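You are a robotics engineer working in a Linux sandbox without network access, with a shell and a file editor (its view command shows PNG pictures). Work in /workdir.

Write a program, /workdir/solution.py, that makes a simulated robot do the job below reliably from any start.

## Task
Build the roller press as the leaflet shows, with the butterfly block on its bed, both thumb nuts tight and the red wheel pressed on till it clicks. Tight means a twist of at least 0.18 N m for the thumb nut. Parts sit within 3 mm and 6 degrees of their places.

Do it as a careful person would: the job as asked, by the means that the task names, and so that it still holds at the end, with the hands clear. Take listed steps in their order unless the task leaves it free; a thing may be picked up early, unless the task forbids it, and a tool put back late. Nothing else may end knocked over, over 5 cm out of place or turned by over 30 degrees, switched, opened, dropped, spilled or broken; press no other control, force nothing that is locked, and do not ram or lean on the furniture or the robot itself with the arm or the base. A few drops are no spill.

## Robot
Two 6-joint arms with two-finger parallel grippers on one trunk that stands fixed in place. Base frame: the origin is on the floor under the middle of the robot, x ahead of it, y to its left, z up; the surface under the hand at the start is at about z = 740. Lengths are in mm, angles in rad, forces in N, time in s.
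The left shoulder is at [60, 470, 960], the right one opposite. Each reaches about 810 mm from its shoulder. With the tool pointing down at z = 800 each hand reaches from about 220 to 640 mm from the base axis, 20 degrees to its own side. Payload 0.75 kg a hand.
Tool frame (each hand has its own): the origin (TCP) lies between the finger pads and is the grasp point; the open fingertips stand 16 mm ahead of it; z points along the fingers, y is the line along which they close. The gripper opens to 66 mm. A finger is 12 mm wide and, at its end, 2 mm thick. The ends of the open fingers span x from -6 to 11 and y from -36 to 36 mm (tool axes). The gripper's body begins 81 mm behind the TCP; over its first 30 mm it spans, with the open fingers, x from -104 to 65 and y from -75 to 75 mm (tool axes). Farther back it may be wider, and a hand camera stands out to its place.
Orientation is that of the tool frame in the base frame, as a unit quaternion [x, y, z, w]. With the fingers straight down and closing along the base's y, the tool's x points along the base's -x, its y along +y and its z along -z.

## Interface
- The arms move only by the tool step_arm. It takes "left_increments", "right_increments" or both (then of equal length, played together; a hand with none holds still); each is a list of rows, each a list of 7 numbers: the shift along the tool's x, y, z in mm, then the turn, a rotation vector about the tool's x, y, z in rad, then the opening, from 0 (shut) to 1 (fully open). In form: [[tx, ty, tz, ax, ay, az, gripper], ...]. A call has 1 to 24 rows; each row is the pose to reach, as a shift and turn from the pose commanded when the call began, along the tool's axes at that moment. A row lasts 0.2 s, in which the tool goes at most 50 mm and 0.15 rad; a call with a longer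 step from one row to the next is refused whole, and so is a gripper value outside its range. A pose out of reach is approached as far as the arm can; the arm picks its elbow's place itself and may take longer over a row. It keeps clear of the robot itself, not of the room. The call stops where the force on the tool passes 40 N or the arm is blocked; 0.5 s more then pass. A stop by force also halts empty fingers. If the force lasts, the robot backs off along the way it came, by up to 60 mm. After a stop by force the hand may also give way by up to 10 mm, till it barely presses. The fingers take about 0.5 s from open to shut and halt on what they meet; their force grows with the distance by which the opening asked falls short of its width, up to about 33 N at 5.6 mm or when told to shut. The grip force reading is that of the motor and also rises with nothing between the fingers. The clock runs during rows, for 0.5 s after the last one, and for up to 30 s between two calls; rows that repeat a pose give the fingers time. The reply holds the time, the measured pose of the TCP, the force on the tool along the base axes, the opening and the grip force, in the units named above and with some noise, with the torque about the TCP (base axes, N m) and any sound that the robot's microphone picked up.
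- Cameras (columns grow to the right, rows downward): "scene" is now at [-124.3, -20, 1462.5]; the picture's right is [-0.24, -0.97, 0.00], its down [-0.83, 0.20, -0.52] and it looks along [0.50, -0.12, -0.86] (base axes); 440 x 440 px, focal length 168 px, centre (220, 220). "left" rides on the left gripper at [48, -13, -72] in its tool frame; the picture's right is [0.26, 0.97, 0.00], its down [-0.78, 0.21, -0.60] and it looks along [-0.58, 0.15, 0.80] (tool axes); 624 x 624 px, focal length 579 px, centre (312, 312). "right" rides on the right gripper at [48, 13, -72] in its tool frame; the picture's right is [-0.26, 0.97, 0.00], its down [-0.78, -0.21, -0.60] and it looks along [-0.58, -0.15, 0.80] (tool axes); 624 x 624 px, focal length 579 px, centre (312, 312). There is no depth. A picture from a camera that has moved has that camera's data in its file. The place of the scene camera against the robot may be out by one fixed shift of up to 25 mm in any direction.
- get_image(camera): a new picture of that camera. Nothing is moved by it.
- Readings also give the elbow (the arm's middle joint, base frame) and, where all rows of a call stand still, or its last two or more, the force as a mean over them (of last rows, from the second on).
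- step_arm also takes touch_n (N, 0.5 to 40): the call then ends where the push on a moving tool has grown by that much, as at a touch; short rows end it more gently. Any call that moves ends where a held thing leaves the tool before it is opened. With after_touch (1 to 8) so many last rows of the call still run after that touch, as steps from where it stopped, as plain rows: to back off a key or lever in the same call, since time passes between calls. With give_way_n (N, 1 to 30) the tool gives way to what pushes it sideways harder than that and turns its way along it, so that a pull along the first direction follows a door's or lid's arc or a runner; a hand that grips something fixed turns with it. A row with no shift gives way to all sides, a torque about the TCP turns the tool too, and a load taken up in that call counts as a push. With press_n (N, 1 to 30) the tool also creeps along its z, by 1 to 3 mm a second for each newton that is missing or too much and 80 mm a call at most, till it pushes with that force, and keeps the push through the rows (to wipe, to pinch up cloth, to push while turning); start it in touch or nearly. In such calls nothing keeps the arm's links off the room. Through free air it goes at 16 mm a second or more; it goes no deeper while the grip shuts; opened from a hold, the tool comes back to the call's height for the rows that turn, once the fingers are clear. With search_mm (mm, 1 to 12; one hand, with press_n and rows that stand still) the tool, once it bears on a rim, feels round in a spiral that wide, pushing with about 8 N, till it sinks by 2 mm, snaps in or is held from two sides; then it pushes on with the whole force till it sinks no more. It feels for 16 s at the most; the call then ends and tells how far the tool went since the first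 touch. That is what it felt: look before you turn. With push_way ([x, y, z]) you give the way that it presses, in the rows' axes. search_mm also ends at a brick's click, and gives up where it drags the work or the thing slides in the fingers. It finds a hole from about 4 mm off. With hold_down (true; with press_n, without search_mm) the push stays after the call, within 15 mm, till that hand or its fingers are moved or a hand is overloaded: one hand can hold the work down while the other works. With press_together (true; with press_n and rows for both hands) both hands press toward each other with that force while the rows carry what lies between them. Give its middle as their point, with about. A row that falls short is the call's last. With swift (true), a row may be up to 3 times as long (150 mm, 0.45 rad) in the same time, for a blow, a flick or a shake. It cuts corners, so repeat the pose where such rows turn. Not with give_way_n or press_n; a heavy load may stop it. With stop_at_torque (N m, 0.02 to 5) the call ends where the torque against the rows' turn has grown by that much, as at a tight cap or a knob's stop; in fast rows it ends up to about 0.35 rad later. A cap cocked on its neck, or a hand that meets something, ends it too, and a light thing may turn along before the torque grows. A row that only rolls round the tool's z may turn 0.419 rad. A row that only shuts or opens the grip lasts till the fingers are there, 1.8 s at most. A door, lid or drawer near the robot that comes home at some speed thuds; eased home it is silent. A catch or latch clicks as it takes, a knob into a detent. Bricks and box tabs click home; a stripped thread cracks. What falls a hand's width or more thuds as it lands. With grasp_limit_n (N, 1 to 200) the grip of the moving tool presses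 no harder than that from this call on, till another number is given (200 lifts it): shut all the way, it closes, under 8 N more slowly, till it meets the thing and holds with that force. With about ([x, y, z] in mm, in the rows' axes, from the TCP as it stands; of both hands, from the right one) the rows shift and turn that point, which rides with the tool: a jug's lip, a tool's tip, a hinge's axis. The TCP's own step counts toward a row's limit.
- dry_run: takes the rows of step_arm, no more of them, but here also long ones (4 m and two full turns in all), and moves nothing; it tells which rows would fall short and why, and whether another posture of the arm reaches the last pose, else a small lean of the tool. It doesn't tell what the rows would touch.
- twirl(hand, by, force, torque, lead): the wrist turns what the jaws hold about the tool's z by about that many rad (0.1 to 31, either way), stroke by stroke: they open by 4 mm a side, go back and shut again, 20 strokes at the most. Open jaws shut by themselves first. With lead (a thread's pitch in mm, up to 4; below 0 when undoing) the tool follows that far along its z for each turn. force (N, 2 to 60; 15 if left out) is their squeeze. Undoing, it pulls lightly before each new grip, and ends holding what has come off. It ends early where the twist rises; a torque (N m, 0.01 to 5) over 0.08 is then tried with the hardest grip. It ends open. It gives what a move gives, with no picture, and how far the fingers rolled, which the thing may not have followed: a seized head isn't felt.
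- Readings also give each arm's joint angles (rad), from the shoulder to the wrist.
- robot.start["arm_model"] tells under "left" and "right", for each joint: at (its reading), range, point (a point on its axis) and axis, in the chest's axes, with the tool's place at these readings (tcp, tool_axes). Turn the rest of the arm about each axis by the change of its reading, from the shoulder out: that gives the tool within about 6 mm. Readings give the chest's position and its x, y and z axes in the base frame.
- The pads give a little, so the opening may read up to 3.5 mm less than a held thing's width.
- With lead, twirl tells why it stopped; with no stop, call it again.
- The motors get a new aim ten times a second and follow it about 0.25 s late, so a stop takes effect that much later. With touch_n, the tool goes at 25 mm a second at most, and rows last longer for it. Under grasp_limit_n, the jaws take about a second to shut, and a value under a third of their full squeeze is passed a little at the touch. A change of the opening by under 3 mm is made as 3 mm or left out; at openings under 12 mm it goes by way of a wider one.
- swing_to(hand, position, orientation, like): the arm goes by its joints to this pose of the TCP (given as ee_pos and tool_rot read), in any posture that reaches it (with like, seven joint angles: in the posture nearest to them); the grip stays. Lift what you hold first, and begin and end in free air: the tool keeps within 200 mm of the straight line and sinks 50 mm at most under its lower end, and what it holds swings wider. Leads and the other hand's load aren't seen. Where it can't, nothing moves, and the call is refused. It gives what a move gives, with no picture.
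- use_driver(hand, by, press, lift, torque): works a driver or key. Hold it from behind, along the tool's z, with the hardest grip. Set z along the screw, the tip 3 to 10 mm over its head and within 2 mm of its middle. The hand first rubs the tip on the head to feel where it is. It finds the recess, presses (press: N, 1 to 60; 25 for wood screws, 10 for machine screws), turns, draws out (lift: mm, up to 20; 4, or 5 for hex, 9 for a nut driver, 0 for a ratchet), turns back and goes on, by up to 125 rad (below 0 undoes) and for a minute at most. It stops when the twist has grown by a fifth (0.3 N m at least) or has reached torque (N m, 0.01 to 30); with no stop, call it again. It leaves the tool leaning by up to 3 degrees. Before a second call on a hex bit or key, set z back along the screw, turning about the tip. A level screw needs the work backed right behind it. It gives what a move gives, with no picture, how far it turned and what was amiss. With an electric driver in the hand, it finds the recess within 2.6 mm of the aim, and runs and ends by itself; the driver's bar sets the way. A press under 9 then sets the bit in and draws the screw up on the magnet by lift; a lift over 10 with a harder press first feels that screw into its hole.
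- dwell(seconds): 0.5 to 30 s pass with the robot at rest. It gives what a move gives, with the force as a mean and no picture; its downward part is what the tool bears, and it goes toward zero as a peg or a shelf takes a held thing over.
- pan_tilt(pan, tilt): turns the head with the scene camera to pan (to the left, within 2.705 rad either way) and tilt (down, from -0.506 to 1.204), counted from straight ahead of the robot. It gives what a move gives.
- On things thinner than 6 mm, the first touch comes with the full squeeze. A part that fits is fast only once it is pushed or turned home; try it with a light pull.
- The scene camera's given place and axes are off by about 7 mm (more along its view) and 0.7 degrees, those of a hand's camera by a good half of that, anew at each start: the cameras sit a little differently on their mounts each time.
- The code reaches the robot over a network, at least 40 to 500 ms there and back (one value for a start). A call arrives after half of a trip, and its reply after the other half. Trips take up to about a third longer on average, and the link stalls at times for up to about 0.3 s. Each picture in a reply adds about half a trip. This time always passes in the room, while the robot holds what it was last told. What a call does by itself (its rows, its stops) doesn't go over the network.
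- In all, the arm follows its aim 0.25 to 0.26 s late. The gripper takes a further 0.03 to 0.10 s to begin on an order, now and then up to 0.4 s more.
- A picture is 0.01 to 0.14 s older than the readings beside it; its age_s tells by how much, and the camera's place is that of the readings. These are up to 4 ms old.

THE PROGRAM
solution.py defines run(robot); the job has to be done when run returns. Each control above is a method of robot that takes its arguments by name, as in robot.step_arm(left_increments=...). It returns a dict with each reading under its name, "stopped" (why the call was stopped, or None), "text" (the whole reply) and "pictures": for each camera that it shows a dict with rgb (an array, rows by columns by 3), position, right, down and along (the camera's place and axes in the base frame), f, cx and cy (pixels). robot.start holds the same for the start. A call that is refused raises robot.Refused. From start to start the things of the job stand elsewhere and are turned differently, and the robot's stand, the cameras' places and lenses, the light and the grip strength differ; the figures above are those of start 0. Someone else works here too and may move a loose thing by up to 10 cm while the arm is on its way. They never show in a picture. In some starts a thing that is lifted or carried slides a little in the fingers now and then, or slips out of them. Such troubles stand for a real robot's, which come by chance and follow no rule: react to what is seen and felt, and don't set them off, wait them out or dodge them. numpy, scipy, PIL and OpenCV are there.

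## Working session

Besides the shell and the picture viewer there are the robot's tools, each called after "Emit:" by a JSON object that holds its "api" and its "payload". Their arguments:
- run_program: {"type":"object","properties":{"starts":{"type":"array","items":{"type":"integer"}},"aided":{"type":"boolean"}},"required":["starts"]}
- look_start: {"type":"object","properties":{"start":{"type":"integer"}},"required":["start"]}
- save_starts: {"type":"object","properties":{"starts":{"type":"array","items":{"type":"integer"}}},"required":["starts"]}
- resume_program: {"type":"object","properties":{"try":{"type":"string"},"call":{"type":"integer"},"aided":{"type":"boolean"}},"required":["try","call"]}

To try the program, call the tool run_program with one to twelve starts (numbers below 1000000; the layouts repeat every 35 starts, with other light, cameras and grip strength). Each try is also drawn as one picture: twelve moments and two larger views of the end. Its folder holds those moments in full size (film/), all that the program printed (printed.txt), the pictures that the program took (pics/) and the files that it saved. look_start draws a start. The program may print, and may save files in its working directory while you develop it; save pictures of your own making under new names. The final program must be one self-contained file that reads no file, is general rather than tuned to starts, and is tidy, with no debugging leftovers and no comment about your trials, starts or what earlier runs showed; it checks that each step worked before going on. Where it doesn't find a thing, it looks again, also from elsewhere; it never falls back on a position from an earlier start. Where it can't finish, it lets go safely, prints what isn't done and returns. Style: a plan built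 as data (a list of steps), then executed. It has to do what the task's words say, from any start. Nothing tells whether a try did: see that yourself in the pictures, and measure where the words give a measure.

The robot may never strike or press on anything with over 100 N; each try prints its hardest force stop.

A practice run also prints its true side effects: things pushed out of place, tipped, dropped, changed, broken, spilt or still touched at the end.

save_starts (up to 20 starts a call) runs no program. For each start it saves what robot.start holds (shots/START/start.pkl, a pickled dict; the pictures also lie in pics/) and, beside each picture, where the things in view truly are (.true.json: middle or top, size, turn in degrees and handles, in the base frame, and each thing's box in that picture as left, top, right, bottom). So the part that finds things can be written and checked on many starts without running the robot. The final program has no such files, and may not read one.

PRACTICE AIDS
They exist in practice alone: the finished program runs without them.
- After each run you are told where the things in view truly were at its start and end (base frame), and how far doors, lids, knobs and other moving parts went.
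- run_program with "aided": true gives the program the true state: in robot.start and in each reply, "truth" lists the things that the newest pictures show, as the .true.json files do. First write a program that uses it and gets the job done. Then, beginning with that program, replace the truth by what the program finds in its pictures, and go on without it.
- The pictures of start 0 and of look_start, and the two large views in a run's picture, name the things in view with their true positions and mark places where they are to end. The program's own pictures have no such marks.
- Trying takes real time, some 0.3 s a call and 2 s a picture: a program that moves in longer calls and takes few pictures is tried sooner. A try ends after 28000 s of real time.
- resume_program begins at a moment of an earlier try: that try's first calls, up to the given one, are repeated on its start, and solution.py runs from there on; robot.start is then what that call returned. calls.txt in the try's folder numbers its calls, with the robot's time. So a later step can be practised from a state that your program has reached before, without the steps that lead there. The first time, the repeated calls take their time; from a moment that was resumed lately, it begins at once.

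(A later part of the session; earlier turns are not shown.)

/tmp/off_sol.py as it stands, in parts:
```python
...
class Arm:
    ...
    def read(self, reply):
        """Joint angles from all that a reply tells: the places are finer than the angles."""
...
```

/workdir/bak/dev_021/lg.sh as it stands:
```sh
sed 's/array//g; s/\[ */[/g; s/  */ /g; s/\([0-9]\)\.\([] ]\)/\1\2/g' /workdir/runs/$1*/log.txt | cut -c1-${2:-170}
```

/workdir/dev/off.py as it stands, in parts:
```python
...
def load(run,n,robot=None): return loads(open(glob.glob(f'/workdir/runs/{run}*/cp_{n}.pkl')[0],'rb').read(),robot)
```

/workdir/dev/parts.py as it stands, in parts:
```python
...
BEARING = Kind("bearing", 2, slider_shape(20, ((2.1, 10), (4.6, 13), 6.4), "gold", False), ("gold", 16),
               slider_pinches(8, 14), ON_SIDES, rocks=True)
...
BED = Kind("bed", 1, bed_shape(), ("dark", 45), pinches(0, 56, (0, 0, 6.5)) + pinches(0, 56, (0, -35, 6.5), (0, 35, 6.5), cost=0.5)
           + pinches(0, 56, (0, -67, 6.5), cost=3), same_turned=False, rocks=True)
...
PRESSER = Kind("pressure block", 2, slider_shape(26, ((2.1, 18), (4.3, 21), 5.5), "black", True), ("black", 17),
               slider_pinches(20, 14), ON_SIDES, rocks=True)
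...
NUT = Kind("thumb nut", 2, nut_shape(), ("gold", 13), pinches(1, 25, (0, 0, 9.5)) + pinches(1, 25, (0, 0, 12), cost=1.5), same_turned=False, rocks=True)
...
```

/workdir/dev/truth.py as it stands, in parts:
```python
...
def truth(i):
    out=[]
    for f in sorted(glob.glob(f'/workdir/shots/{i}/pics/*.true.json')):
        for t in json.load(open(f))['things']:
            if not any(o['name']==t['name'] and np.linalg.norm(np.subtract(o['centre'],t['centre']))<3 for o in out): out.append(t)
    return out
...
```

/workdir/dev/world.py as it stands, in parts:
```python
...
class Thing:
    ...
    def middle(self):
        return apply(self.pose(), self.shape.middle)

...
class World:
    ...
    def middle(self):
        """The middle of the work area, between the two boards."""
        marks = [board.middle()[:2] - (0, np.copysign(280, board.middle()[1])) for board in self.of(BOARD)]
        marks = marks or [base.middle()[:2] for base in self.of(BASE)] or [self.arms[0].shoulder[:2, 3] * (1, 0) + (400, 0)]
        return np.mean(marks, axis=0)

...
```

```bash
cd /workdir/dev; cat sight.py; cat x_dev.py x_spy.py x_try.py mk.py build.py off.py
```

```text
from parts import *
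from belief import *


def ramp(x, none, full):
    return np.clip((x - none) / (full - none), 0, 1)


PAINTS = {
    "green": lambda r, b, v: ramp(r, -0.08, -0.25) * ramp(b, 0.25, 0.1),
    "teal": lambda r, b, v: ramp(r, -0.15, -0.4) * ramp(b, -0.3, -0.15) * ramp(b, 0.45, 0.3),
    "gold": lambda r, b, v: np.maximum(ramp(b, -0.35, -0.6) * ramp(r, 0.8, 0.55), 0.7 * ramp(v, 1.3, 1.5)),
    "blue": lambda r, b, v: ramp(b, 0.1, 0.25) * ramp(r, -0.05, -0.2),
    "red": lambda r, b, v: ramp(r, 0.35, 0.6),
    "warm": lambda r, b, v: ramp(r - b, 0, 0.15) * ramp(r, -0.2, -0.1),
    "white": lambda r, b, v: ramp(v, 0.25, 0.55) * ramp(abs(r - b - 0.2), 0.6, 0.3) * ramp(r, -0.2, -0.1),
    "paper": lambda r, b, v: ramp(v, 0.6, 1.1) * ramp(abs(r - b - 0.1), 0.35, 0.15),
    "steel": lambda r, b, v: ramp(np.hypot(r, b), 0.5, 0.25),
    "grey": lambda r, b, v: ramp(r - b, 0.24, 0.12) * ramp(v, 0.3, 0.55) * ramp(r, -0.3, -0.15),
    "dark": lambda r, b, v: ramp(v, 0.95, 0.65) * ramp(np.hypot(r, b), 0.45, 0.25),
    "black": lambda r, b, v: ramp(v, 0.7, 0.45) * ramp(np.hypot(r, b), 0.5, 0.3),
}


class Picture:
    """One picture, and the fitting of shapes to its edges. Poses here are in the camera's frame."""

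    def __init__(self, data, eye, covers):
        self.rgb, self.eye, self.q, self.covers = data["rgb"], eye, eye.q, covers
        self.f, self.centre = data["f"], np.array([data["cx"], data["cy"]]) - 0.5
        self.size = np.array(self.rgb.shape[1::-1])
        self.tones = cv2.GaussianBlur(16 * np.sqrt(self.rgb.astype(np.float32) + 8), (0, 0), 0.7)
        self._maps = {}

    def pose(self):
        return self.eye.camera(self.q)

    def pixels(self, points):
        return points[..., :2] / np.maximum(points[..., 2:], 1) * self.f + self.centre

    def paint(self, name):
        """How well each pixel matches a paint."""
        if name not in self._maps:
            red, green, blue = cv2.GaussianBlur(self.rgb.astype(np.float32) + 6, (0, 0), 1).transpose(2, 0, 1)
            self._maps[name] = PAINTS[name](np.log(red / green), np.log(blue / green), green / np.percentile(green, 70))
        return self._maps[name]

    def slopes(self):
        """How clearly an edge runs across each of eight directions at each pixel."""
        if "slopes" not in self._maps:
            gx, gy = cv2.Sobel(self.tones, -1, 1, 0) / 8, cv2.Sobel(self.tones, -1, 0, 1) / 8
            xx, xy, yy = (cv2.GaussianBlur((a * b).sum(2), (0, 0), 0.8) for a, b in ((gx, gx), (gx, gy), (gy, gy)))
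            total = np.sqrt(xx + yy)
            sharp = np.maximum(total - 0.7 * cv2.GaussianBlur(total, (0, 0), 3) - 0.4, 0)
            clear = sharp / (sharp + 2)
            self._maps["slopes"] = [clear * ((xx * c * c + 2 * xy * c * s + yy * s * s) / (xx + yy + 1e-3)) ** 4
                                    for c, s in circle(1, n=16)[:8].astype(np.float32)]
        return self._maps["slopes"]

    def shows(self, points, blockers):
        """Which points lie within the picture with nothing in front of them."""
        u = self.pixels(points)
        clear = (points[:, 2] > 15) & (u > 3).all(1) & (u < self.size - 4).all(1)
        for solid, T, grow in blockers:
            middle = apply(T, solid.middle)
            along = np.clip(points @ middle / (points * points).sum(1), 0, 1)
            k = np.flatnonzero(clear & (np.linalg.norm(along[:, None] * points - middle, axis=1) < solid.radius + grow))
            if len(k):
                back = inv(T)
                clear[k] = ~solid.hides(back[:3, 3], apply(back, points[k]), grow)
        return clear

    def edge_lines(self, shape, T, blockers, most=400):
        """For the edge points in view: pixel, normal, weight, and how the pose moves them along the normal."""
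        k, outline = shape.edges_from(inv(T)[:3, 3])
        total = len(k)
        keep = np.flatnonzero(self.shows(apply(T, shape.points[k]), blockers))
        share = len(keep) / max(total, 1)
        keep = keep[np.unique(np.linspace(0, len(keep) - 1, min(most, len(keep))).astype(int))]
        k, P = k[keep], apply(T, shape.points[k[keep]])
        u = self.pixels(P)
        t = unit(self.pixels(P + 0.05 * shape.along[k] @ T[:3, :3].T) - u + 1e-12)
        n = np.c_[-t[:, 1], t[:, 0]]
        g = self.f / P[:, 2:] * np.c_[n, -(n * P[:, :2]).sum(1) / P[:, 2]] @ T[:3, :3]
        J = np.c_[g, np.cross(shape.points[k], g)]
        if shape.spin is not None:
            J[:, 3 + shape.spin] = 0
        return u, n, np.where(outline[keep], 1, 0.5), J, share

    def peaks(self, u, n, reach):
        """The sharpest edges that cross each normal within reach: their offsets and how clear they are."""
        s = np.arange(-reach - 3, reach + 3.1, 0.5)
        lines = u[:, None] + s[:, None] * n[:, None]
        across = []
        for side in (-2, -1, 0, 1, 2):
            at = (lines + side * (n[:, None, ::-1] * (1, -1))).astype(np.float32)
            across.append(cv2.remap(self.tones, at[..., 0], at[..., 1], cv2.INTER_LINEAR, borderMode=cv2.BORDER_REPLICATE))
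        change = np.array(across)[:, :, 4:] - np.array(across)[:, :, :-4]
        slope = np.linalg.norm(change.mean(0), axis=2) / 2
        steady = 2 * slope / (np.linalg.norm(change, axis=3).mean(0) + 0.3)
        before, here, after = slope[:, 3:-5], slope[:, 4:-4], slope[:, 5:-3]
        sharp = np.maximum(here - 0.7 * np.minimum(slope[:, :-8], slope[:, 8:]), 0) * steady[:, 4:-4] ** 2
        clear = np.where((here >= before) & (here > after), sharp ** 2 / (sharp ** 2 + 6), 0)
        offset = s[6:-6] + 0.25 * (before - after) / np.minimum(before - 2 * here + after, -1e-6)
        best = np.argsort(-clear, axis=1)[:, :int(2 + reach / 3)]
        clear = np.take_along_axis(clear, best, 1)
        return np.where(clear > 0, np.take_along_axis(offset, best, 1), 0), clear

    def fit(self, shape, start, cov, blockers, guess=None):
        """The pose near start, within the doubt cov, at which the shape's edges lie best on the picture's."""
        stiff, root = inv(cov), np.linalg.cholesky(cov)
        rng = np.random.default_rng(0)
        T = start if guess is None else guess
        for wide in (1, 0.25, 0, 0):
            u, n, weight, J, share = self.edge_lines(shape, T, blockers, 150 if wide else 400)
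            if len(u) < 15:
                return None
            home = untwist(inv(T) @ start)
            blur = wide * np.percentile(np.linalg.norm(J @ root, axis=1), 80)
            if wide and blur < 0.6:
                continue
            offset, clear = self.peaks(u, n, min(int(2.5 * blur + 2.5), 60))
            worth = weight[:, None] * clear * min(1, 60 / weight.sum())
            tries = np.zeros((1, 6))
            if wide:
                tries = np.vstack([tries, wide * rng.normal(size=(500, 6)) * rng.uniform(0.3, 1.4, (500, 1)) @ root.T])
            for sigma, keep in zip(np.geomspace(max(blur / 2.5, 0.9), 0.7, 6), (40, 40, 20, 20, 10, 10)):
                miss = offset - (tries @ J.T)[..., None]
                near = worth * np.exp(-0.5 * np.minimum((miss / sigma) ** 2, 50))
                score = near.max(2).sum(1) - 0.25 * ((tries - home) @ stiff * (tries - home)).sum(1)
                top = np.argsort(-score)[:keep]
                nearest = near[top].argmax(2)[..., None]
                w = np.take_along_axis(near[top], nearest, 2)[..., 0] / (0.7 * sigma) ** 2
                miss = np.take_along_axis(miss[top], nearest, 2)[..., 0]
                information = J.T * w[:, None] @ J
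                pull = (w * miss) @ J
                step = np.linalg.solve(information + stiff, (pull + (home - tries[top]) @ stiff)[..., None])[..., 0]
                tries = tries[top] + step
            T = T @ twist(tries[0])
        moved = untwist(inv(start) @ T)
        hit = (clear * np.exp(-0.5 * (offset - J @ tries[0][:, None]) ** 2 / 0.9 ** 2)).max(1)
        overall, across = hit @ weight / weight.sum(), weight * (circle(1, n=12)[:6] @ n.T) ** 4
        edges = np.sqrt(overall * ((across @ hit + 4 * overall) / (across.sum(1) + 4)).min())
        return Fit(T, information[0], pull[0] + information[0] @ (moved - step[0]), edges,
                   self.paint_match(shape, T, blockers), share, moved @ stiff @ moved)

    def paint_match(self, shape, T, blockers):
        k = shape.spots_from(inv(T)[:3, 3])
        k = k[self.shows(apply(T, shape.spots[k]), blockers)]
        x, y = self.pixels(apply(T, shape.spots[k])).round().astype(int).T
        shares = [(self.paint(name)[y, x][shape.paint[k] == name]) for name in set(shape.paint[k])]
        weights = [np.sqrt(len(share)) for share in shares]
        return np.average([share.mean() for share in shares], weights=weights) if shares else 0.5

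    def scan(self, shape, poses, odds, count=5):
        """Slides the shape over the picture near each pose; gives the best few with their scores."""
        radius = shape.radius * self.f / apply(poses[0], shape.middle)[2]
        cell = max(1, round(2 ** (round(2 * np.log2(radius / 18)) / 2)))
        reach, names = int(0.8 * radius / cell) + 2, sorted(set(shape.paint) - {""})
        maps = self._coarse(cell, names)
        edges, spots = (np.array(k) for k in zip(*(shape.glance(eye) for eye in inv(poses)[:, :3, 3])))
        turned = lambda points: points @ poses[:, :3, :3].transpose(0, 2, 1) + poses[:, None, :3, 3]
        u = self.pixels(turned(shape.points[edges]))
        t = self.pixels(turned(shape.points[edges] + 0.1 * shape.along[edges])) - u
        layer = np.round(np.arctan2(t[..., 0], -t[..., 1]) / (np.pi / 8)).astype(int) % 8
        windows = np.lib.stride_tricks.sliding_window_view(maps, (2 * reach + 1,) * 2, axis=(1, 2))

        def mean(layers, at):
            x, y = np.moveaxis(np.clip(((at + 0.5) // cell).astype(int) + 48 - reach, 0, windows.shape[1] - 1), -1, 0)
            return sum(windows[layers[:, i], y[:, i], x[:, i]] for i in range(layers.shape[1])) / layers.shape[1]

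        paint = mean(8 + np.searchsorted(names, shape.paint[spots]), self.pixels(turned(shape.spots[spots])))
        scores = (mean(layer, u) * paint ** 2).reshape(len(poses), -1) * np.c_[odds]
        found = []
        for i in np.argsort(-scores.max(1))[:40]:
            y, x = np.divmod(scores[i].argmax(), 2 * reach + 1)
            depth = apply(poses[i], shape.middle)[2]
            T = shifted(poses[i], np.array([x - reach, y - reach, 0]) * cell * depth / self.f)
            if len(found) < count and all(shape_gap(shape, T, other) > 0.22 for _, other in found):
                found.append((scores[i].max(), T))
        return found

    def covered(self):
        """Where the robot fills the picture."""
        if "covered" not in self._maps:
            mask = np.zeros(self.rgb.shape[:2], np.uint8)
            for solid, T, _ in self.covers:
                for piece in solid.pieces:
                    points = apply(T, piece)
                    if (points[:, 2] > 5).all():
                        cv2.fillConvexPoly(mask, cv2.convexHull(self.pixels(points).astype(np.int32)), 1)
            self._maps["covered"] = cv2.dilate(mask, np.ones((9, 9))) > 0
        return self._maps["covered"]

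    def _coarse(self, cell, names):
        layers = []
        for name in [*range(8), *names]:
            if (name, cell) not in self._maps:
                painted = isinstance(name, str)
                fine = self.paint(name) if painted else cv2.dilate(self.slopes()[name], np.ones((cell | 1, cell | 1)))
                unseen = 0.6 if painted else 0.15
                fine = np.where(self.covered(), np.float32(unseen), fine)
                small = cv2.resize(fine, None, fx=1 / cell, fy=1 / cell, interpolation=cv2.INTER_AREA)
                self._maps[name, cell] = np.pad(cv2.GaussianBlur(small, (0, 0), 0.8), 48, constant_values=unseen)
            layers.append(self._maps[name, cell])
        return np.array(layers)

    def blobs(self, name, radius, wanted):
        """The middles of patches of a paint, of about this radius in pixels."""
        paint = cv2.resize(self.paint(name) * ~self.covered(), None, fx=0.25, fy=0.25, interpolation=cv2.INTER_AREA)
        busy = cv2.resize(np.max(self.slopes(), axis=0), paint.shape[::-1], interpolation=cv2.INTER_AREA)
        full = cv2.GaussianBlur(paint, (0, 0), radius / 10)
        heat = full * cv2.GaussianBlur(busy * cv2.dilate(paint, np.ones((3, 3))), (0, 0), radius / 7) * (full > 0.2)
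        while heat.max() > 0.004:
            y, x = np.unravel_index(heat.argmax(), heat.shape)
            cv2.circle(heat, (int(x), int(y)), int(radius / 4) + 1, 0, -1)
            ray = np.r_[(np.array([x, y]) * 4 + 1.5 - self.centre) / self.f, 1]
            if wanted(ray):
                yield ray


def shape_gap(shape, A, B):
    """How unlike two poses of a shape are, in radii."""
    step = untwist(inv(A) @ B)
    turn = np.linalg.norm(step[3:])
    if shape.spin is not None:
        turn = np.linalg.norm(A[:3, shape.spin] - B[:3, shape.spin])
    return turn + np.linalg.norm(apply(A, shape.middle) - apply(B, shape.middle)) / shape.radius


class Fit:
    """A pose fitted to a picture: how sure it is, and how well edges and paint bear it out."""

    def __init__(self, T, information, pull, edges, paint, share, surprise):
        self.T, self.information, self.pull = T, information, pull
        self.edges, self.paint, self.share, self.surprise = edges, paint, share, surprise
        self.quality = edges * min(1, paint / 0.8)
        self.good = self.quality > 0.45 and surprise < 40
        self.verdict = self.quality - 0.4 if surprise < 40 else -0.3
import os, re, sys, time, pickle, io, base64, zlib, traceback
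from PIL import Image
np.set_printoptions(precision=2, suppress=True, linewidth=200)
cv2.setNumThreads(1)
G_ = globals()
def _names():
    out = {}
    for k, v in list(G_.items()):
        if isinstance(v, (Kind, Solid)) or (isinstance(v, type) and v.__module__ == Kind.__module__): out[id(v)] = k
        if isinstance(v, Kind): out[id(v.shape)] = k + '.shape'
    return out
def dumps(obj, robot):
    N = _names(); N[id(robot)] = 'ROBOT'; f = io.BytesIO(); p = pickle.Pickler(f)
    p.persistent_id = lambda o: N.get(id(o))
    class P(pickle.Pickler):
        def persistent_id(self, o): return N.get(id(o))
    P(f).dump(obj); return f.getvalue()
def loads(b, robot):
    class U(pickle.Unpickler):
        def persistent_load(self, k): return robot if k == 'ROBOT' else eval(k, G_)
    return U(io.BytesIO(b)).load()
class Spy:
    """Counts calls and logs them."""
    def __init__(self, robot, n=0):
        self.r, self.n, self.start, self.Refused, self.truth, self.clock = robot, n, robot.start, robot.Refused, robot.start.get('truth'), 0
        self.f, self.seen = open('log.txt', 'w'), set()
    def log(self, *a): print(f'[{self.n} {self.clock:.0f}]', *a, file=self.f, flush=True)
    def __getattr__(self, name):
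        def call(**k):
            self.n += 1
            r = getattr(self.r, name)(**k)
            self.clock = r.get('clock', self.clock)
            if name == 'get_image': self.truth = r.get('truth')
            odd = [l for l in r['text'].split('\n') if l.strip() and not l.startswith(('left_', 'right_', 'chest', 'head', 'clock')) and 'joints allow' not in l]
            if name != 'get_image' and (r.get('stopped') or [l for l in odd if re.sub(r'[-\d.]+', '', l) not in self.seen or re.search('click|thud|crack|reach|left the', l)] or name == 'twirl'):
                self.log(name, {a: b for a, b in k.items() if name == 'twirl'}, 'STOP:' + str(r['stopped']) if r.get('stopped') else '', '|'.join(odd))
                self.seen |= {re.sub(r'[-\d.]+', '', l) for l in odd}
            return r
        return call
def overlay(w, pic, name, things=None):
    im = cv2.resize(pic.rgb, None, fx=1.5, fy=1.5, interpolation=cv2.INTER_CUBIC)
    for t in things or [t for t in w.real() if t.kind is not BOARD]:
        u = pic.edge_lines(t.shape, inv(pic.pose()) @ t.pose(), w.blockers(pic, t), 400)[0]
        for p in (u + .5) * 1.5 - .5: cv2.circle(im, tuple((p * 16).astype(int)), 12, (255, 0, 255), -1, cv2.LINE_AA, 4)
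    Image.fromarray(im if pic.eye.name == 'scene' else im[::-1, ::-1]).save(name + '.jpg', quality=88)
def say(*a): SPY.log(*a)
def ypr(T): return Rotation.from_matrix(T[:3, :3]).as_euler('xyz', True)
def six(T): return np.r_[T[:3, 3], ypr(T)].round(1)
def spy_on(cls, name, after=None, before=None):
    f = getattr(cls, name)
    def g(self, *a, **k):
        if before: before(self, *a, **k)
        r = f(self, *a, **k)
        if after: after(self, r, *a, **k)
        return r
    setattr(cls, name, g)
def begin(robot, make):
    global SPY, JOB
    if 'STATE' in G_:
        SPY = Spy(robot, STATE_N); JOB = loads(open(STATE, 'rb').read(), SPY)
    else:
        SPY = Spy(robot); JOB = make(SPY)
    return JOB
def checkpoint(tag):
    open(f'cp_{SPY.n}.pkl', 'wb').write(dumps(JOB, SPY)); say('CHECKPOINT', tag, f'cpu {time.process_time():.0f}')
def f1(v): return ' '.join(f'{x:.1f}' for x in np.ravel(v))
def cur():
    return getattr(JOB, 'step', None)
def rel(t):
    st = cur()
    if st is not None and st.thing is t and np.linalg.norm((JOB.target(st) - t.pose())[:3, 3]) < 110: return 'off ' + f1(six(inv(JOB.target(st)) @ t.pose()))
    return f1(six(t.pose()))
def _watch(self, eye, *things):
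    picture = self.look(eye); fits = []
    for t in things:
        fits.append(self.world.match(picture, t))
    overlay(self.world, picture, f'o{SPY.n:04d}', list(things))
    say('  see', eye.name[0], ' | '.join(f'{t.kind.name[:5]} ' + (f'e{f.edges*100:.0f} p{f.paint*100:.0f} s{f.share*100:.0f} u{f.surprise:.0f}' if f else 'none') for t, f in zip(things, fits)), rel(things[-1]))
    if SPY.truth:
        with open('truth.txt', 'a') as f: print(SPY.n, [(t['name'], t['centre'], t.get('yaw'), t.get('tilt')) for t in SPY.truth], file=f)
    return fits[-1]
Hands.watch = _watch
spy_on(World, 'review', after=lambda w, r, p: overlay(w, p, f'o{SPY.n:04d}'))
def _exam(w, f, p, t):
    if sys._getframe(2).f_code.co_name != 'review':
        overlay(w, p, f'o{SPY.n:04d}', [t]); say('  exam', t.kind.name, f'e{f.edges*100:.0f} p{f.paint*100:.0f} s{f.share*100:.0f} u{f.surprise:.0f}' if f else 'none', rel(t))
spy_on(World, 'examine', after=_exam)
spy_on(World, 'forget', before=lambda w, t: say('FORGET', t.kind.name, f1(t.middle())))
spy_on(World, 'fit_slid', after=lambda w, r, p, t, f: r and say('  SLID', f'{f.quality:.2f}->{r.quality:.2f}'))
spy_on(World, 'fit_shoved', after=lambda w, r, p, t, f: r and t.credit > 1 and say('  SHOVED', t.kind.name, f'{f.quality:.2f}->{r.quality:.2f}'))
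spy_on(Hands, 'take', before=lambda s, a, t, b, k: say('take', a.name, t.kind.name, 'lean', b.options[k][0].lean, 'w', b.options[k][0].width, f1(six(t.pose()))), after=lambda s, r, a, t, b, k: say('  took', a.width, f1(six(t.place.value @ b.options[k][0].T))))
def state(a): return f'{[rel(t) for t in JOB.held(a)]} F {f1(a.force)} w {a.width}'
spy_on(Hands, 'release', before=lambda s, a, *r: say('release', state(a)))
spy_on(Body, 'advance', after=lambda b, r, a, p, t, *x, **k: say('   adv', state(a) if JOB.held(a) else f1(t - apply(a.tool(), p))))
spy_on(Body, 'jiggle', after=lambda b, r, a, *x, **k: say('   jig', state(a)))
spy_on(Body, 'press', after=lambda b, r, a, p, f: np.any(f) and say('   press', a.name, f1(f), state(a), f1(six(a.tool()))))
spy_on(Body, 'twirl', before=lambda b, a, *x: say('   pre-twirl', f1(six(inv(JOB.target(cur())) @ a.tool())), f1(a.q)), after=lambda b, r, a, *x: say('   twirled', f1(six(inv(JOB.target(cur())) @ a.tool())), f1(a.q), a.width))
spy_on(Job, 'bring', after=lambda s, r, st, out, **k: say(f'   bring {out}', state(st.thing.carrier)))
spy_on(Job, 'attend', after=lambda s, r, st: say('  attend eyes', len(s.eyes), 'q', f1(st.thing.carrier.q)))
spy_on(Job, 'entered', after=lambda s, r, st: say('  ENTERED' if r else '  not in', st.kind.name))
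def _fit(s, st): s.step = st; say('STEP', s.steps.index(st), st.kind.name)
spy_on(Job, 'fit', before=_fit, after=lambda s, r, st: (say('DONE', st.kind.name, rel(st.thing)), checkpoint(st.kind.name)))
spy_on(Job, 'site_base', after=lambda s, r: (say('SITED', f1(six(s.base.pose())), 'for', f1(six(s.site))), checkpoint('sited')))
spy_on(Scout, 'survey', after=lambda s, r: say('SURVEY', [(k.name, len(s.loose(k, .4))) for k in (*PARTS, BOARD) if len(s.loose(k, .4)) != k.count]))
def _sent(b, r, aims, **k):
    with open('motors.txt', 'a') as f:
        for a in aims: print(SPY.n, int(a.name == 'left'), *a.q, *a.aim, *a.way, *b.reply[a.name + '_ft_force'], *b.reply[a.name + '_torque'], a.width, file=f)
spy_on(Body, 'send', after=_sent)
def _trouble(self, *a): say('TROUBLE', *a); Exception.__init__(self, *a)
Trouble.__init__ = _trouble
START = int((re.findall(r'start(\d+)', os.getcwd()) or [0])[-1])
GROUPS = [[5, 6, 7, 8, 9], [0, 1, 12, 13, 14], [0, 1, 2, 3, 4, 15], [5, 6, 7, 0, 1, 9, 10, 11]]
def run(robot):
    global BRACE
    S = begin(robot, Job)
    group = GROUPS[START % 4]
    if 15 in group and 12 not in group: BRACE = (-47, 19, 108)
    done = []
    try:
        if S.persist(S.get_bearings, 2) and S.persist(S.survey, 2) and S.persist(S.site_base, 3):
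            for k in group:
                st = S.steps[k]
                if st.host is not None and st.host not in done: continue
                if S.persist(lambda: S.fit(st), 2): done.append(st)
                else: say('GIVE UP'); S.persist(S.recover, 1); S.persist(S.stand_clear, 2)
                if SPY.clock > 1000: break
        S.persist(S.recover, 1); S.persist(S.stand_clear, 2)
    except Exception: say(traceback.format_exc()); print(traceback.format_exc()[-300:])
    print('done', [S.steps.index(st) for st in done], 'of', group)
import sys
from build import build
mods='geo belief arm body shape parts sight world reach layout scout'.split()+[m for m in ('hands','job') if __import__('os').path.exists(f'/workdir/dev/{m}.py')]
head='import os\nos.environ["OPENBLAS_NUM_THREADS"]="1"\n'
extra=''
if len(sys.argv)>3:
    import glob
    extra=f"\nSTATE='{glob.glob(f'/workdir/runs/{sys.argv[2]}*/cp_{sys.argv[3]}.pkl')[0]}';STATE_N={sys.argv[3]}\n"
build(mods+['x_dev','x_spy',sys.argv[1]],extra=extra,head=head)
import sys,re
def build(mods,out='/workdir/solution.py',extra='',head=''):
    imports=[];body=[]
    for m in mods:
        t=open(f'/workdir/dev/{m}.py').read();keep=[]
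        for l in t.split('\n'):
            if re.match(r'from \w+ import \*',l): continue
            if re.match(r'(import|from) [\w.]+',l):
                if l not in imports: imports.append(l)
            else: keep.append(l)
        body.append('\n'.join(keep).strip('\n'))
    src=head+'\n'.join(imports)+'\n\n\n'+'\n\n\n'.join(body)+'\n'+extra
    open(out,'w').write(src);compile(src,out,'exec')
if __name__=='__main__': build(sys.argv[1:])
"""Offline: exec the current dev build and load a checkpoint:  exec(open('off.py').read()); S=load('018',125)"""
import glob,os,sys
os.environ["OPENBLAS_NUM_THREADS"]="1"
import build as _b
_b.build('geo belief arm body shape parts sight world reach layout scout hands job x_dev'.split(),out='/tmp/off_sol.py')
exec(compile(open('/tmp/off_sol.py').read(),'/tmp/off_sol.py','exec'))
def load(run,n,robot=None): return loads(open(glob.glob(f'/workdir/runs/{run}*/cp_{n}.pkl')[0],'rb').read(),robot)
```

```bash
cd /workdir; cat dev/lg.sh dev/sh.py; ls runs/026_start0* | head -8; for s in 0 3 4 6 8 9 10 11; do echo "== $s"; grep -E "SURVEY|FORGET|SITED" runs/026_start$s*/log.txt 2>/dev/null | cut -c1-170 | head -14; done; ls runs | tail -14
```

```text
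# lg.sh RUN_startN 'from-pattern' 'to-pattern' [grep -v pattern] [lines]
awk "/$2/{f=1} f{print} f&&/${3:-ZZZZ}/{exit}" /workdir/runs/$1/log.txt | grep -v "${4:-ZZZZ}" | sed "s/; the commanded.*measured one//g; s/\['//; s/'\]//; s/-0\.0/0/g; s/ 0\.0/ 0/g; s/  */ /g" | cut -c1-${W:-150} | head -${5:-60}
import sys,glob
from PIL import Image,ImageDraw
# sh.py RUN cols size n1 n2 ... (or last:N)
run,cols,size=sys.argv[1],int(sys.argv[2]),int(sys.argv[3])
f=sorted(glob.glob(f'/workdir/runs/{run}*/o*.jpg'));sel=[]
for a in sys.argv[4:]:
    if a.startswith('last:'): sel+=f[-int(a[5:]):]
    elif '-' in a: lo,hi=map(int,a.split('-'));sel+=[p for p in f if lo<=int(p[-8:-4])<=hi]
    else: sel+=[p for p in f if int(p[-8:-4])==int(a)]
W=Image.new('RGB',(cols*size,(len(sel)+cols-1)//cols*size))
for i,p in enumerate(sel):
    m=Image.open(p).resize((size,size),Image.LANCZOS);ImageDraw.Draw(m).text((3,3),p[-8:-4],fill=(255,255,0));W.paste(m,(i%cols*size,i//cols*size))
W.save('/tmp/a.png')
calls.txt
cp_124.pkl
cp_165.pkl
film
film.png
log.txt
motors.txt
o0007.jpg
== 0
[69 149] FORGET thumb nut 408.7 -498.2 751.4
[87 181] SURVEY [('bearing', 1)]
[124 259] SITED 364.7 -67.7 742.2 0.0 -0.0 -107.2 for 362.8 -69.2 741.9 0.0 0.0 -108.0
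[184 349] FORGET bed 578.4 -266.1 755.8
[188 354] FORGET bed 578.4 -266.2 755.6
[248 449] FORGET top roller 357.8 -60.6 828.1
== 3
[48 115] FORGET thumb nut 333.3 -331.4 756.3
[54 130] FORGET bed rest 349.5 122.9 775.3
[63 150] FORGET cheek 538.1 330.4 783.2
[72 173] FORGET pressure block 362.0 -445.2 760.8
[87 208] SURVEY [('thumb nut', 0), ('bearing', 1), ('bed', 0)]
[116 273] SITED 310.1 -22.9 742.0 0.0 -0.0 105.5 for 305.0 -18.0 741.9 0.0 0.0 108.0
== 4
[45 95] FORGET pressure block 539.7 317.9 755.9
[57 125] FORGET bed rest 571.8 281.0 766.2
[81 169] FORGET pressure block 253.7 307.5 763.4
[87 180] SURVEY [('thumb nut', 1)]
[122 247] SITED 330.6 -35.3 742.1 -0.0 0.0 -82.3 for 327.1 -33.3 741.9 0.0 0.0 -81.0
== 6
[63 142] FORGET pressure block 246.8 215.9 761.1
[75 166] FORGET bed rest 249.9 49.8 774.8
[87 190] SURVEY [('bearing', 1)]
[143 292] SITED 316.5 -28.6 742.1 0.0 -0.0 88.7 for 314.4 -35.1 741.9 0.0 0.0 90.0
== 8
[39 85] FORGET bed 584.7 -254.5 777.7
[63 143] FORGET bed rest 678.6 -147.7 770.5
[72 162] FORGET pressure block 329.1 -415.1 764.0
[84 185] FORGET drive roller 335.6 107.4 732.2
[87 192] SURVEY [('thumb nut', 1)]
[122 264] SITED 405.2 -64.2 742.0 -0.0 -0.0 154.5 for 408.8 -72.5 741.8 0.0 0.0 153.0
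[443 777] FORGET bed 403.0 -65.4 811.0
[452 796] FORGET top roller 485.2 290.9 761.8
[471 830] FORGET bed 596.5 -241.6 759.5
[477 839] FORGET bearing 489.1 206.2 755.6
== 9
[87 193] FORGET bed rest 242.9 -444.2 773.5
[87 193] SURVEY [('bearing', 1)]
[148 302] SITED 310.4 -25.8 742.0 0.0 0.0 90.8 for 305.0 -22.6 741.9 0.0 0.0 90.0
== 10
[87 191] SURVEY [('pressure block', 1)]
[120 268] SITED 314.7 -27.9 742.0 0.0 -0.0 94.0 for 316.4 -28.5 741.9 0.0 0.0 90.0
[438 784] FORGET wheel 204.7 187.5 1054.1
[476 849] FORGET bed 472.7 -193.9 735.3
== 11
[48 109] FORGET bearing 305.3 355.4 755.2
[87 190] FORGET thumb nut 386.6 -325.2 756.4
[87 190] SURVEY [('thumb nut', 0), ('bearing', 1)]
[125 269] SITED 305.8 -36.4 742.1 0.0 -0.0 82.1 for 305.0 -37.5 741.9 0.0 0.0 81.0
[372 676] FORGET pressure block 310.4 4.7 838.4
[380 688] FORGET bed 417.1 -84.7 786.7
[387 704] FORGET pressure block 387.3 -18.1 759.1
[445 805] FORGET pressure block 310.2 4.2 838.1
[456 824] FORGET pressure block 248.2 -233.6 761.1
[477 862] FORGET pressure block 389.6 -19.8 761.6
[501 905] FORGET pressure block 246.6 146.4 756.7
024_start2
025_start1
026_start0
026_start1
026_start10
026_start11
026_start2
026_start3
026_start4
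026_start5
026_start6
026_start7
026_start8
026_start9
```

View /tmp/a.png

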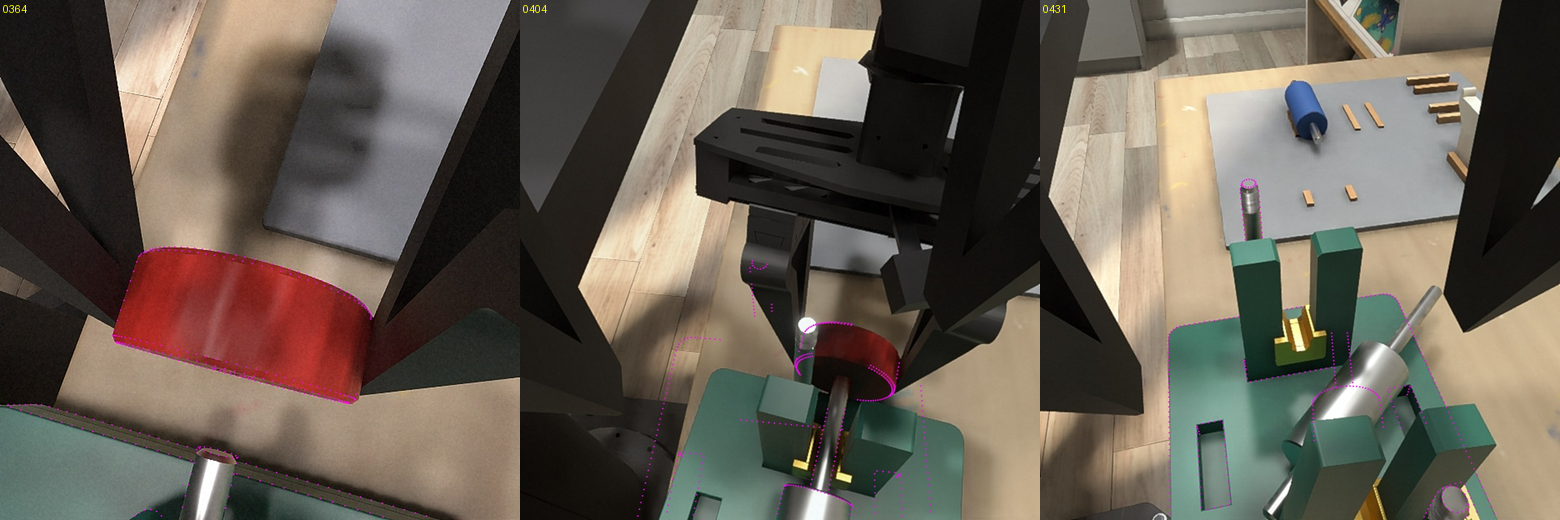

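```bash
cd /workdir/dev; cat > /tmp/t.py <<'E'
exec(open('off.py').read())
import json
from truth import truth
for s,n in ((0,124),(3,116),(4,122),(6,143),(8,122),(9,148),(10,120),(11,125)):
    S=load(f'026_start{s}',n) if s!=1 else None
    print('==',s)
    T=truth(s)
    for k in (NUT,BEARING,BED,PRESSER):
        print('  ',k.name,[(t.middle().round().tolist(),round(t.credit,2)) for t in S.world.things if t.kind is k])
    print('   truth',[(t['name'][:8],np.round(t['centre']).tolist()) for t in (T if isinstance(T,list) else T.values()) if any(w in t['name'] for w in ('nut','bearing','press')) ] )
E
python3 - < /tmp/t.py 2>&1 | cut -c1-330; cat truth.py
```

```text
== 0
   thumb nut [([462.0, -254.0, 752.0], np.float64(0.73)), ([462.0, -253.0, 752.0], np.float64(0.87)), ([459.0, -259.0, 757.0], np.float64(0.72))]
   bearing [([383.0, 164.0, 756.0], np.float64(0.5))]
   bed [([578.0, -266.0, 756.0], 1), ([578.0, -266.0, 755.0], np.float64(0.72))]
   pressure block [([427.0, -303.0, 759.0], 1), ([418.0, -225.0, 753.0], 1)]
   truth [('press ba', [552.0, -66.0, 805.0]), ('brass be', [381.0, 167.0, 756.0]), ('pressure', [418.0, -221.0, 753.0]), ('brass be', [360.0, 295.0, 756.0]), ('pressure', [428.0, -298.0, 759.0]), ('press be', [579.0, -260.0, 756.0]), ('press br', [547.0, -382.0, 758.0]), ('thumb nu', [463.0, -249.0, 752.0]), ('thumb nu', [409.0
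== 3
   thumb nut [([331.0, -388.0, 759.0], np.float64(0.39))]
   bearing [([321.0, 126.0, 754.0], 1)]
   bed [([404.0, -517.0, 750.0], np.float64(0.22)), ([395.0, -518.0, 773.0], np.float64(0.1))]
   pressure block [([301.0, -471.0, 756.0], 1), ([301.0, -238.0, 760.0], 1)]
   truth [('press ba', [404.0, -48.0, 805.0]), ('brass be', [321.0, 355.0, 756.0]), ('pressure', [298.0, -236.0, 759.0]), ('brass be', [319.0, 126.0, 754.0]), ('pressure', [297.0, -468.0, 756.0]), ('press be', [399.0, -513.0, 750.0]), ('press br', [447.0, -332.0, 758.0]), ('thumb nu', [329.0, -386.0, 753.0]), ('thumb nu', [330.0
== 4
   thumb nut [([438.0, -458.0, 751.0], 1), ([359.0, -382.0, 759.0], np.float64(0.01))]
   bearing [([350.0, 321.0, 757.0], 1), ([296.0, 135.0, 754.0], 1)]
   bed [([532.0, -244.0, 758.0], 1), ([531.0, -244.0, 759.0], np.float64(0.77)), ([531.0, -244.0, 760.0], np.float64(0.72))]
   pressure block [([369.0, -439.0, 759.0], np.float64(0.52)), ([396.0, -325.0, 759.0], np.float64(0.85))]
   truth [('press ba', [501.0, -48.0, 805.0]), ('brass be', [293.0, 137.0, 754.0]), ('pressure', [395.0, -321.0, 759.0]), ('brass be', [345.0, 322.0, 756.0]), ('pressure', [368.0, -435.0, 759.0]), ('press be', [528.0, -240.0, 759.0]), ('press br', [521.0, -326.0, 758.0]), ('thumb nu', [436.0, -453.0, 751.0])]
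== 6
   thumb nut [([376.0, -446.0, 754.0], np.float64(0.78)), ([441.0, -173.0, 748.0], 1)]
   bearing [([345.0, 244.0, 756.0], np.float64(0.53))]
   bed [([504.0, -242.0, 756.0], 1), ([504.0, -243.0, 759.0], np.float64(0.59)), ([504.0, -242.0, 757.0], np.float64(0.18)), ([503.0, -243.0, 760.0], np.float64(0.36))]
   pressure block [([393.0, -169.0, 754.0], np.float64(0.7)), ([429.0, -529.0, 753.0], np.float64(0.86))]
   truth [('press ba', [500.0, -8.0, 805.0]), ('brass be', [345.0, 243.0, 756.0]), ('pressure', [421.0, -530.0, 753.0]), ('brass be', [397.0, 132.0, 756.0]), ('pressure', [388.0, -170.0, 753.0]), ('press be', [497.0, -245.0, 759.0]), ('press br', [497.0, -332.0, 758.0]), ('thumb nu', [369.0, -446.0, 753.0]), ('thumb nu', [437.0,
== 8
   thumb nut [([595.0, -449.0, 751.0], np.float64(0.3)), ([454.0, -459.0, 754.0], np.float64(0.95))]
   bearing [([490.0, 206.0, 756.0], np.float64(0.84)), ([393.0, 135.0, 752.0], np.float64(0.46))]
   bed [([599.0, -242.0, 758.0], 1), ([597.0, -242.0, 760.0], np.float64(0.52))]
   pressure block [([578.0, -179.0, 753.0], 1), ([458.0, -512.0, 754.0], np.float64(0.49))]
   truth [('press ba', [531.0, -43.0, 805.0]), ('brass be', [491.0, 203.0, 756.0]), ('pressure', [456.0, -514.0, 753.0]), ('brass be', [394.0, 133.0, 754.0]), ('pressure', [577.0, -182.0, 753.0]), ('press be', [597.0, -245.0, 759.0]), ('press br', [597.0, -332.0, 758.0]), ('thumb nu', [592.0, -449.0, 753.0])]
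== 9
   thumb nut [([475.0, -423.0, 754.0], np.float64(0.73)), ([400.0, -409.0, 754.0], 1)]
   bearing [([477.0, 123.0, 757.0], 1), ([309.0, 338.0, 757.0], np.float64(0.36))]
   bed [([492.0, -222.0, 759.0], 1)]
   pressure block [([506.0, -530.0, 754.0], 1), ([445.0, -516.0, 753.0], np.float64(0.98))]
   truth [('press ba', [503.0, -36.0, 805.0]), ('brass be', [312.0, 338.0, 756.0]), ('pressure', [510.0, -525.0, 753.0]), ('brass be', [480.0, 125.0, 756.0]), ('pressure', [449.0, -512.0, 753.0]), ('press be', [495.0, -219.0, 759.0]), ('press br', [480.0, -323.0, 758.0]), ('thumb nu', [404.0, -405.0, 753.0]), ('thumb nu', [479.0
== 10
   thumb nut [([438.0, -436.0, 754.0], np.float64(0.91)), ([338.0, -500.0, 750.0], np.float64(0.68))]
   bearing [([304.0, 258.0, 754.0], 1), ([337.0, 156.0, 756.0], 1)]
   bed [([469.0, -204.0, 753.0], 1), ([470.0, -201.0, 753.0], np.float64(0.53))]
   pressure block [([497.0, -416.0, 758.0], np.float64(0.4))]
   truth [('press ba', [403.0, -17.0, 805.0]), ('brass be', [296.0, 261.0, 754.0]), ('pressure', [344.0, -397.0, 759.0]), ('brass be', [330.0, 160.0, 756.0]), ('pressure', [497.0, -410.0, 759.0]), ('press be', [466.0, -196.0, 755.0]), ('press br', [497.0, -332.0, 758.0]), ('thumb nu', [440.0, -430.0, 753.0])]
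== 11
   thumb nut [([370.0, -426.0, 756.0], np.float64(0.36))]
   bearing [([321.0, 218.0, 758.0], np.float64(0.41)), ([309.0, 354.0, 756.0], np.float64(0.28))]
   bed [([500.0, -246.0, 759.0], 1), ([493.0, -255.0, 768.0], np.float64(0.49))]
   pressure block [([442.0, -433.0, 759.0], 1), ([373.0, -242.0, 759.0], 1)]
   truth [('press ba', [465.0, -83.0, 805.0]), ('brass be', [306.0, 353.0, 755.0]), ('pressure', [371.0, -242.0, 759.0]), ('brass be', [318.0, 217.0, 756.0]), ('pressure', [440.0, -432.0, 759.0]), ('press be', [497.0, -245.0, 759.0]), ('press br', [497.0, -332.0, 758.0]), ('thumb nu', [370.0, -426.0, 753.0]), ('thumb nu', [386.0
import json,glob,numpy as np
def truth(i):
    out=[]
    for f in sorted(glob.glob(f'/workdir/shots/{i}/pics/*.true.json')):
        for t in json.load(open(f))['things']:
            if not any(o['name']==t['name'] and np.linalg.norm(np.subtract(o['centre'],t['centre']))<3 for o in out): out.append(t)
    return out
def origin(i):
    T=truth(i);P=[]
    off={'top roller':(-55,320),'drive roller':(5,302),'press bridge':(45,-282)}
    for t in T:
        if t['name'] in off: P.append(np.subtract(t['centre'][:2],off[t['name']]))
        if t['name']=='press base': P.append(np.subtract(t['centre'][:2],(0,0)))
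    p=np.median(P,0);return np.array([round((p[0]-2)/50)*50+2,round(p[1]/50)*50])
```

```bash
cd /workdir/dev; ls ../runs/026_start0/o00*.jpg | xargs -n1 basename | tr '\n' ' '; python3 sh.py 026_start3 6 330 30-87; cp /tmp/a.png /tmp/b.png; ls ../runs/026_start3/pics | head -5;  ls ../runs/026_start3/pics | wc -l; cat tdet.py
```

```text
o0007.jpg o0010.jpg o0013.jpg o0016.jpg o0020.jpg o0023.jpg o0026.jpg o0030.jpg o0033.jpg o0036.jpg o0039.jpg o0042.jpg o0045.jpg o0048.jpg o0051.jpg o0054.jpg o0057.jpg o0060.jpg o0063.jpg o0066.jpg o0069.jpg o0072.jpg o0075.jpg o0078.jpg o0081.jpg o0084.jpg o0087.jpg o0090.jpg o0092.jpg 000_left.json
000_left.png
000_right.json
000_right.png
000_scene.json
276
from dv import *
from truth import origin
from multiprocessing import Pool
def one(s):
    log,ctl,start=pickle.load(open(f'/workdir/runs/010_start{s}/log.pkl','rb'))
    B=fake(start);W=World(B.belief,B.arms);H=Head(B.belief,start);B.note(log[0][2])
    p=W.picture(log[0][3],H);t0=time.time()
    for k in (LEAFLET,BASE,BOARD): W.search(p,k)
    for t in W.of(BASE): t.lay_flat()
    out=f'{s} scene '+' '.join(f"{t.kind.name[:3]}:{t.credit:.2f}" for t in W.real())
    done=set();P=[]
    for tag,cam,rep,pic,tr in log[1:]:
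        B.note(rep);a=getattr(B,cam)
        if cam not in done and W.match_fingers(W.picture(pic,a)): done.add(cam)
        p=W.picture(pic,a);W.review(p);p=W.picture(pic,a);P.append(p)
        for k in (*PARTS,BOARD):
            if sum(t.credit>0.6 for t in W.of(k))<k.count: W.search(p,k)
    T=merge_truth([l[4] for l in log]);out+=f' | {time.time()-t0:.0f}s';errs=[];ims=[];NM=[];used=[]
    for t in T:
        c=W.of(kind_of(t['name']));d=[np.linalg.norm(x.middle()-t['centre']) for x in c]
        if not d or min(d)>20: 
            out+=f" MISS {t['name']}"
            for p in P:
                u=p.pixels(apply(inv(p.pose()),t['centre']))
                if p.shows(apply(inv(p.pose()),[t['centre']]),p.covers)[0]:
                    im=draw(p,[(x.shape,inv(p.pose())@x.pose()) for x in W.things if not x.kind.fixed],2)[::-1,::-1];x,y=(2*u).astype(int)
                    ims.append((f"{s} {t['name']}",im[max(y-150,0):y+150,max(x-150,0):x+150][::-1,::-1]))
        else:
            x=c[np.argmin(d)];used.append(x);errs.append(x.middle()-t['centre']);NM.append(t['name'])
            if x.credit<0.4: out+=f' weak {x.kind.name} {x.credit:.2f}'
    out+=f' mean {np.mean(errs,0)} max {np.abs(errs-np.mean(errs,0)).max(0)} {NM[np.linalg.norm(errs-np.mean(errs,0),axis=1).argmax()]} false:'+' '.join(f'{t.kind.name}:{t.credit:.2f}' for t in W.things if t not in used and t.kind is not WHEEL and not t.kind.fixed and t.credit>0.15)
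    out+=' | '+' '.join(f"{t.kind.name[:3]}:{t.credit:.2f}@{(t.pose()[:3,3]-[*origin(s),740]).round().astype(int).tolist()}" for t in W.real() if t.kind.fixed)
    tile([draw(p,[(t.shape,inv(p.pose())@t.pose()) for t in W.things if t.kind is not BOARD],1) for p in P[-12:]],f'/tmp/s{s}.png',4,480)
    return out,ims
with Pool(2) as P:
    IM=[]
    for o,ims in P.imap(one,[int(a) for a in sys.argv[1:]] or (0,1,2,3,7,8,10,14,20,26,30,33)): print(o.split('| lea')[0]);IM+=ims[:5]
if IM: tile([m for _,m in IM],cols=6,size=300,labels=[l for l,_ in IM])
```

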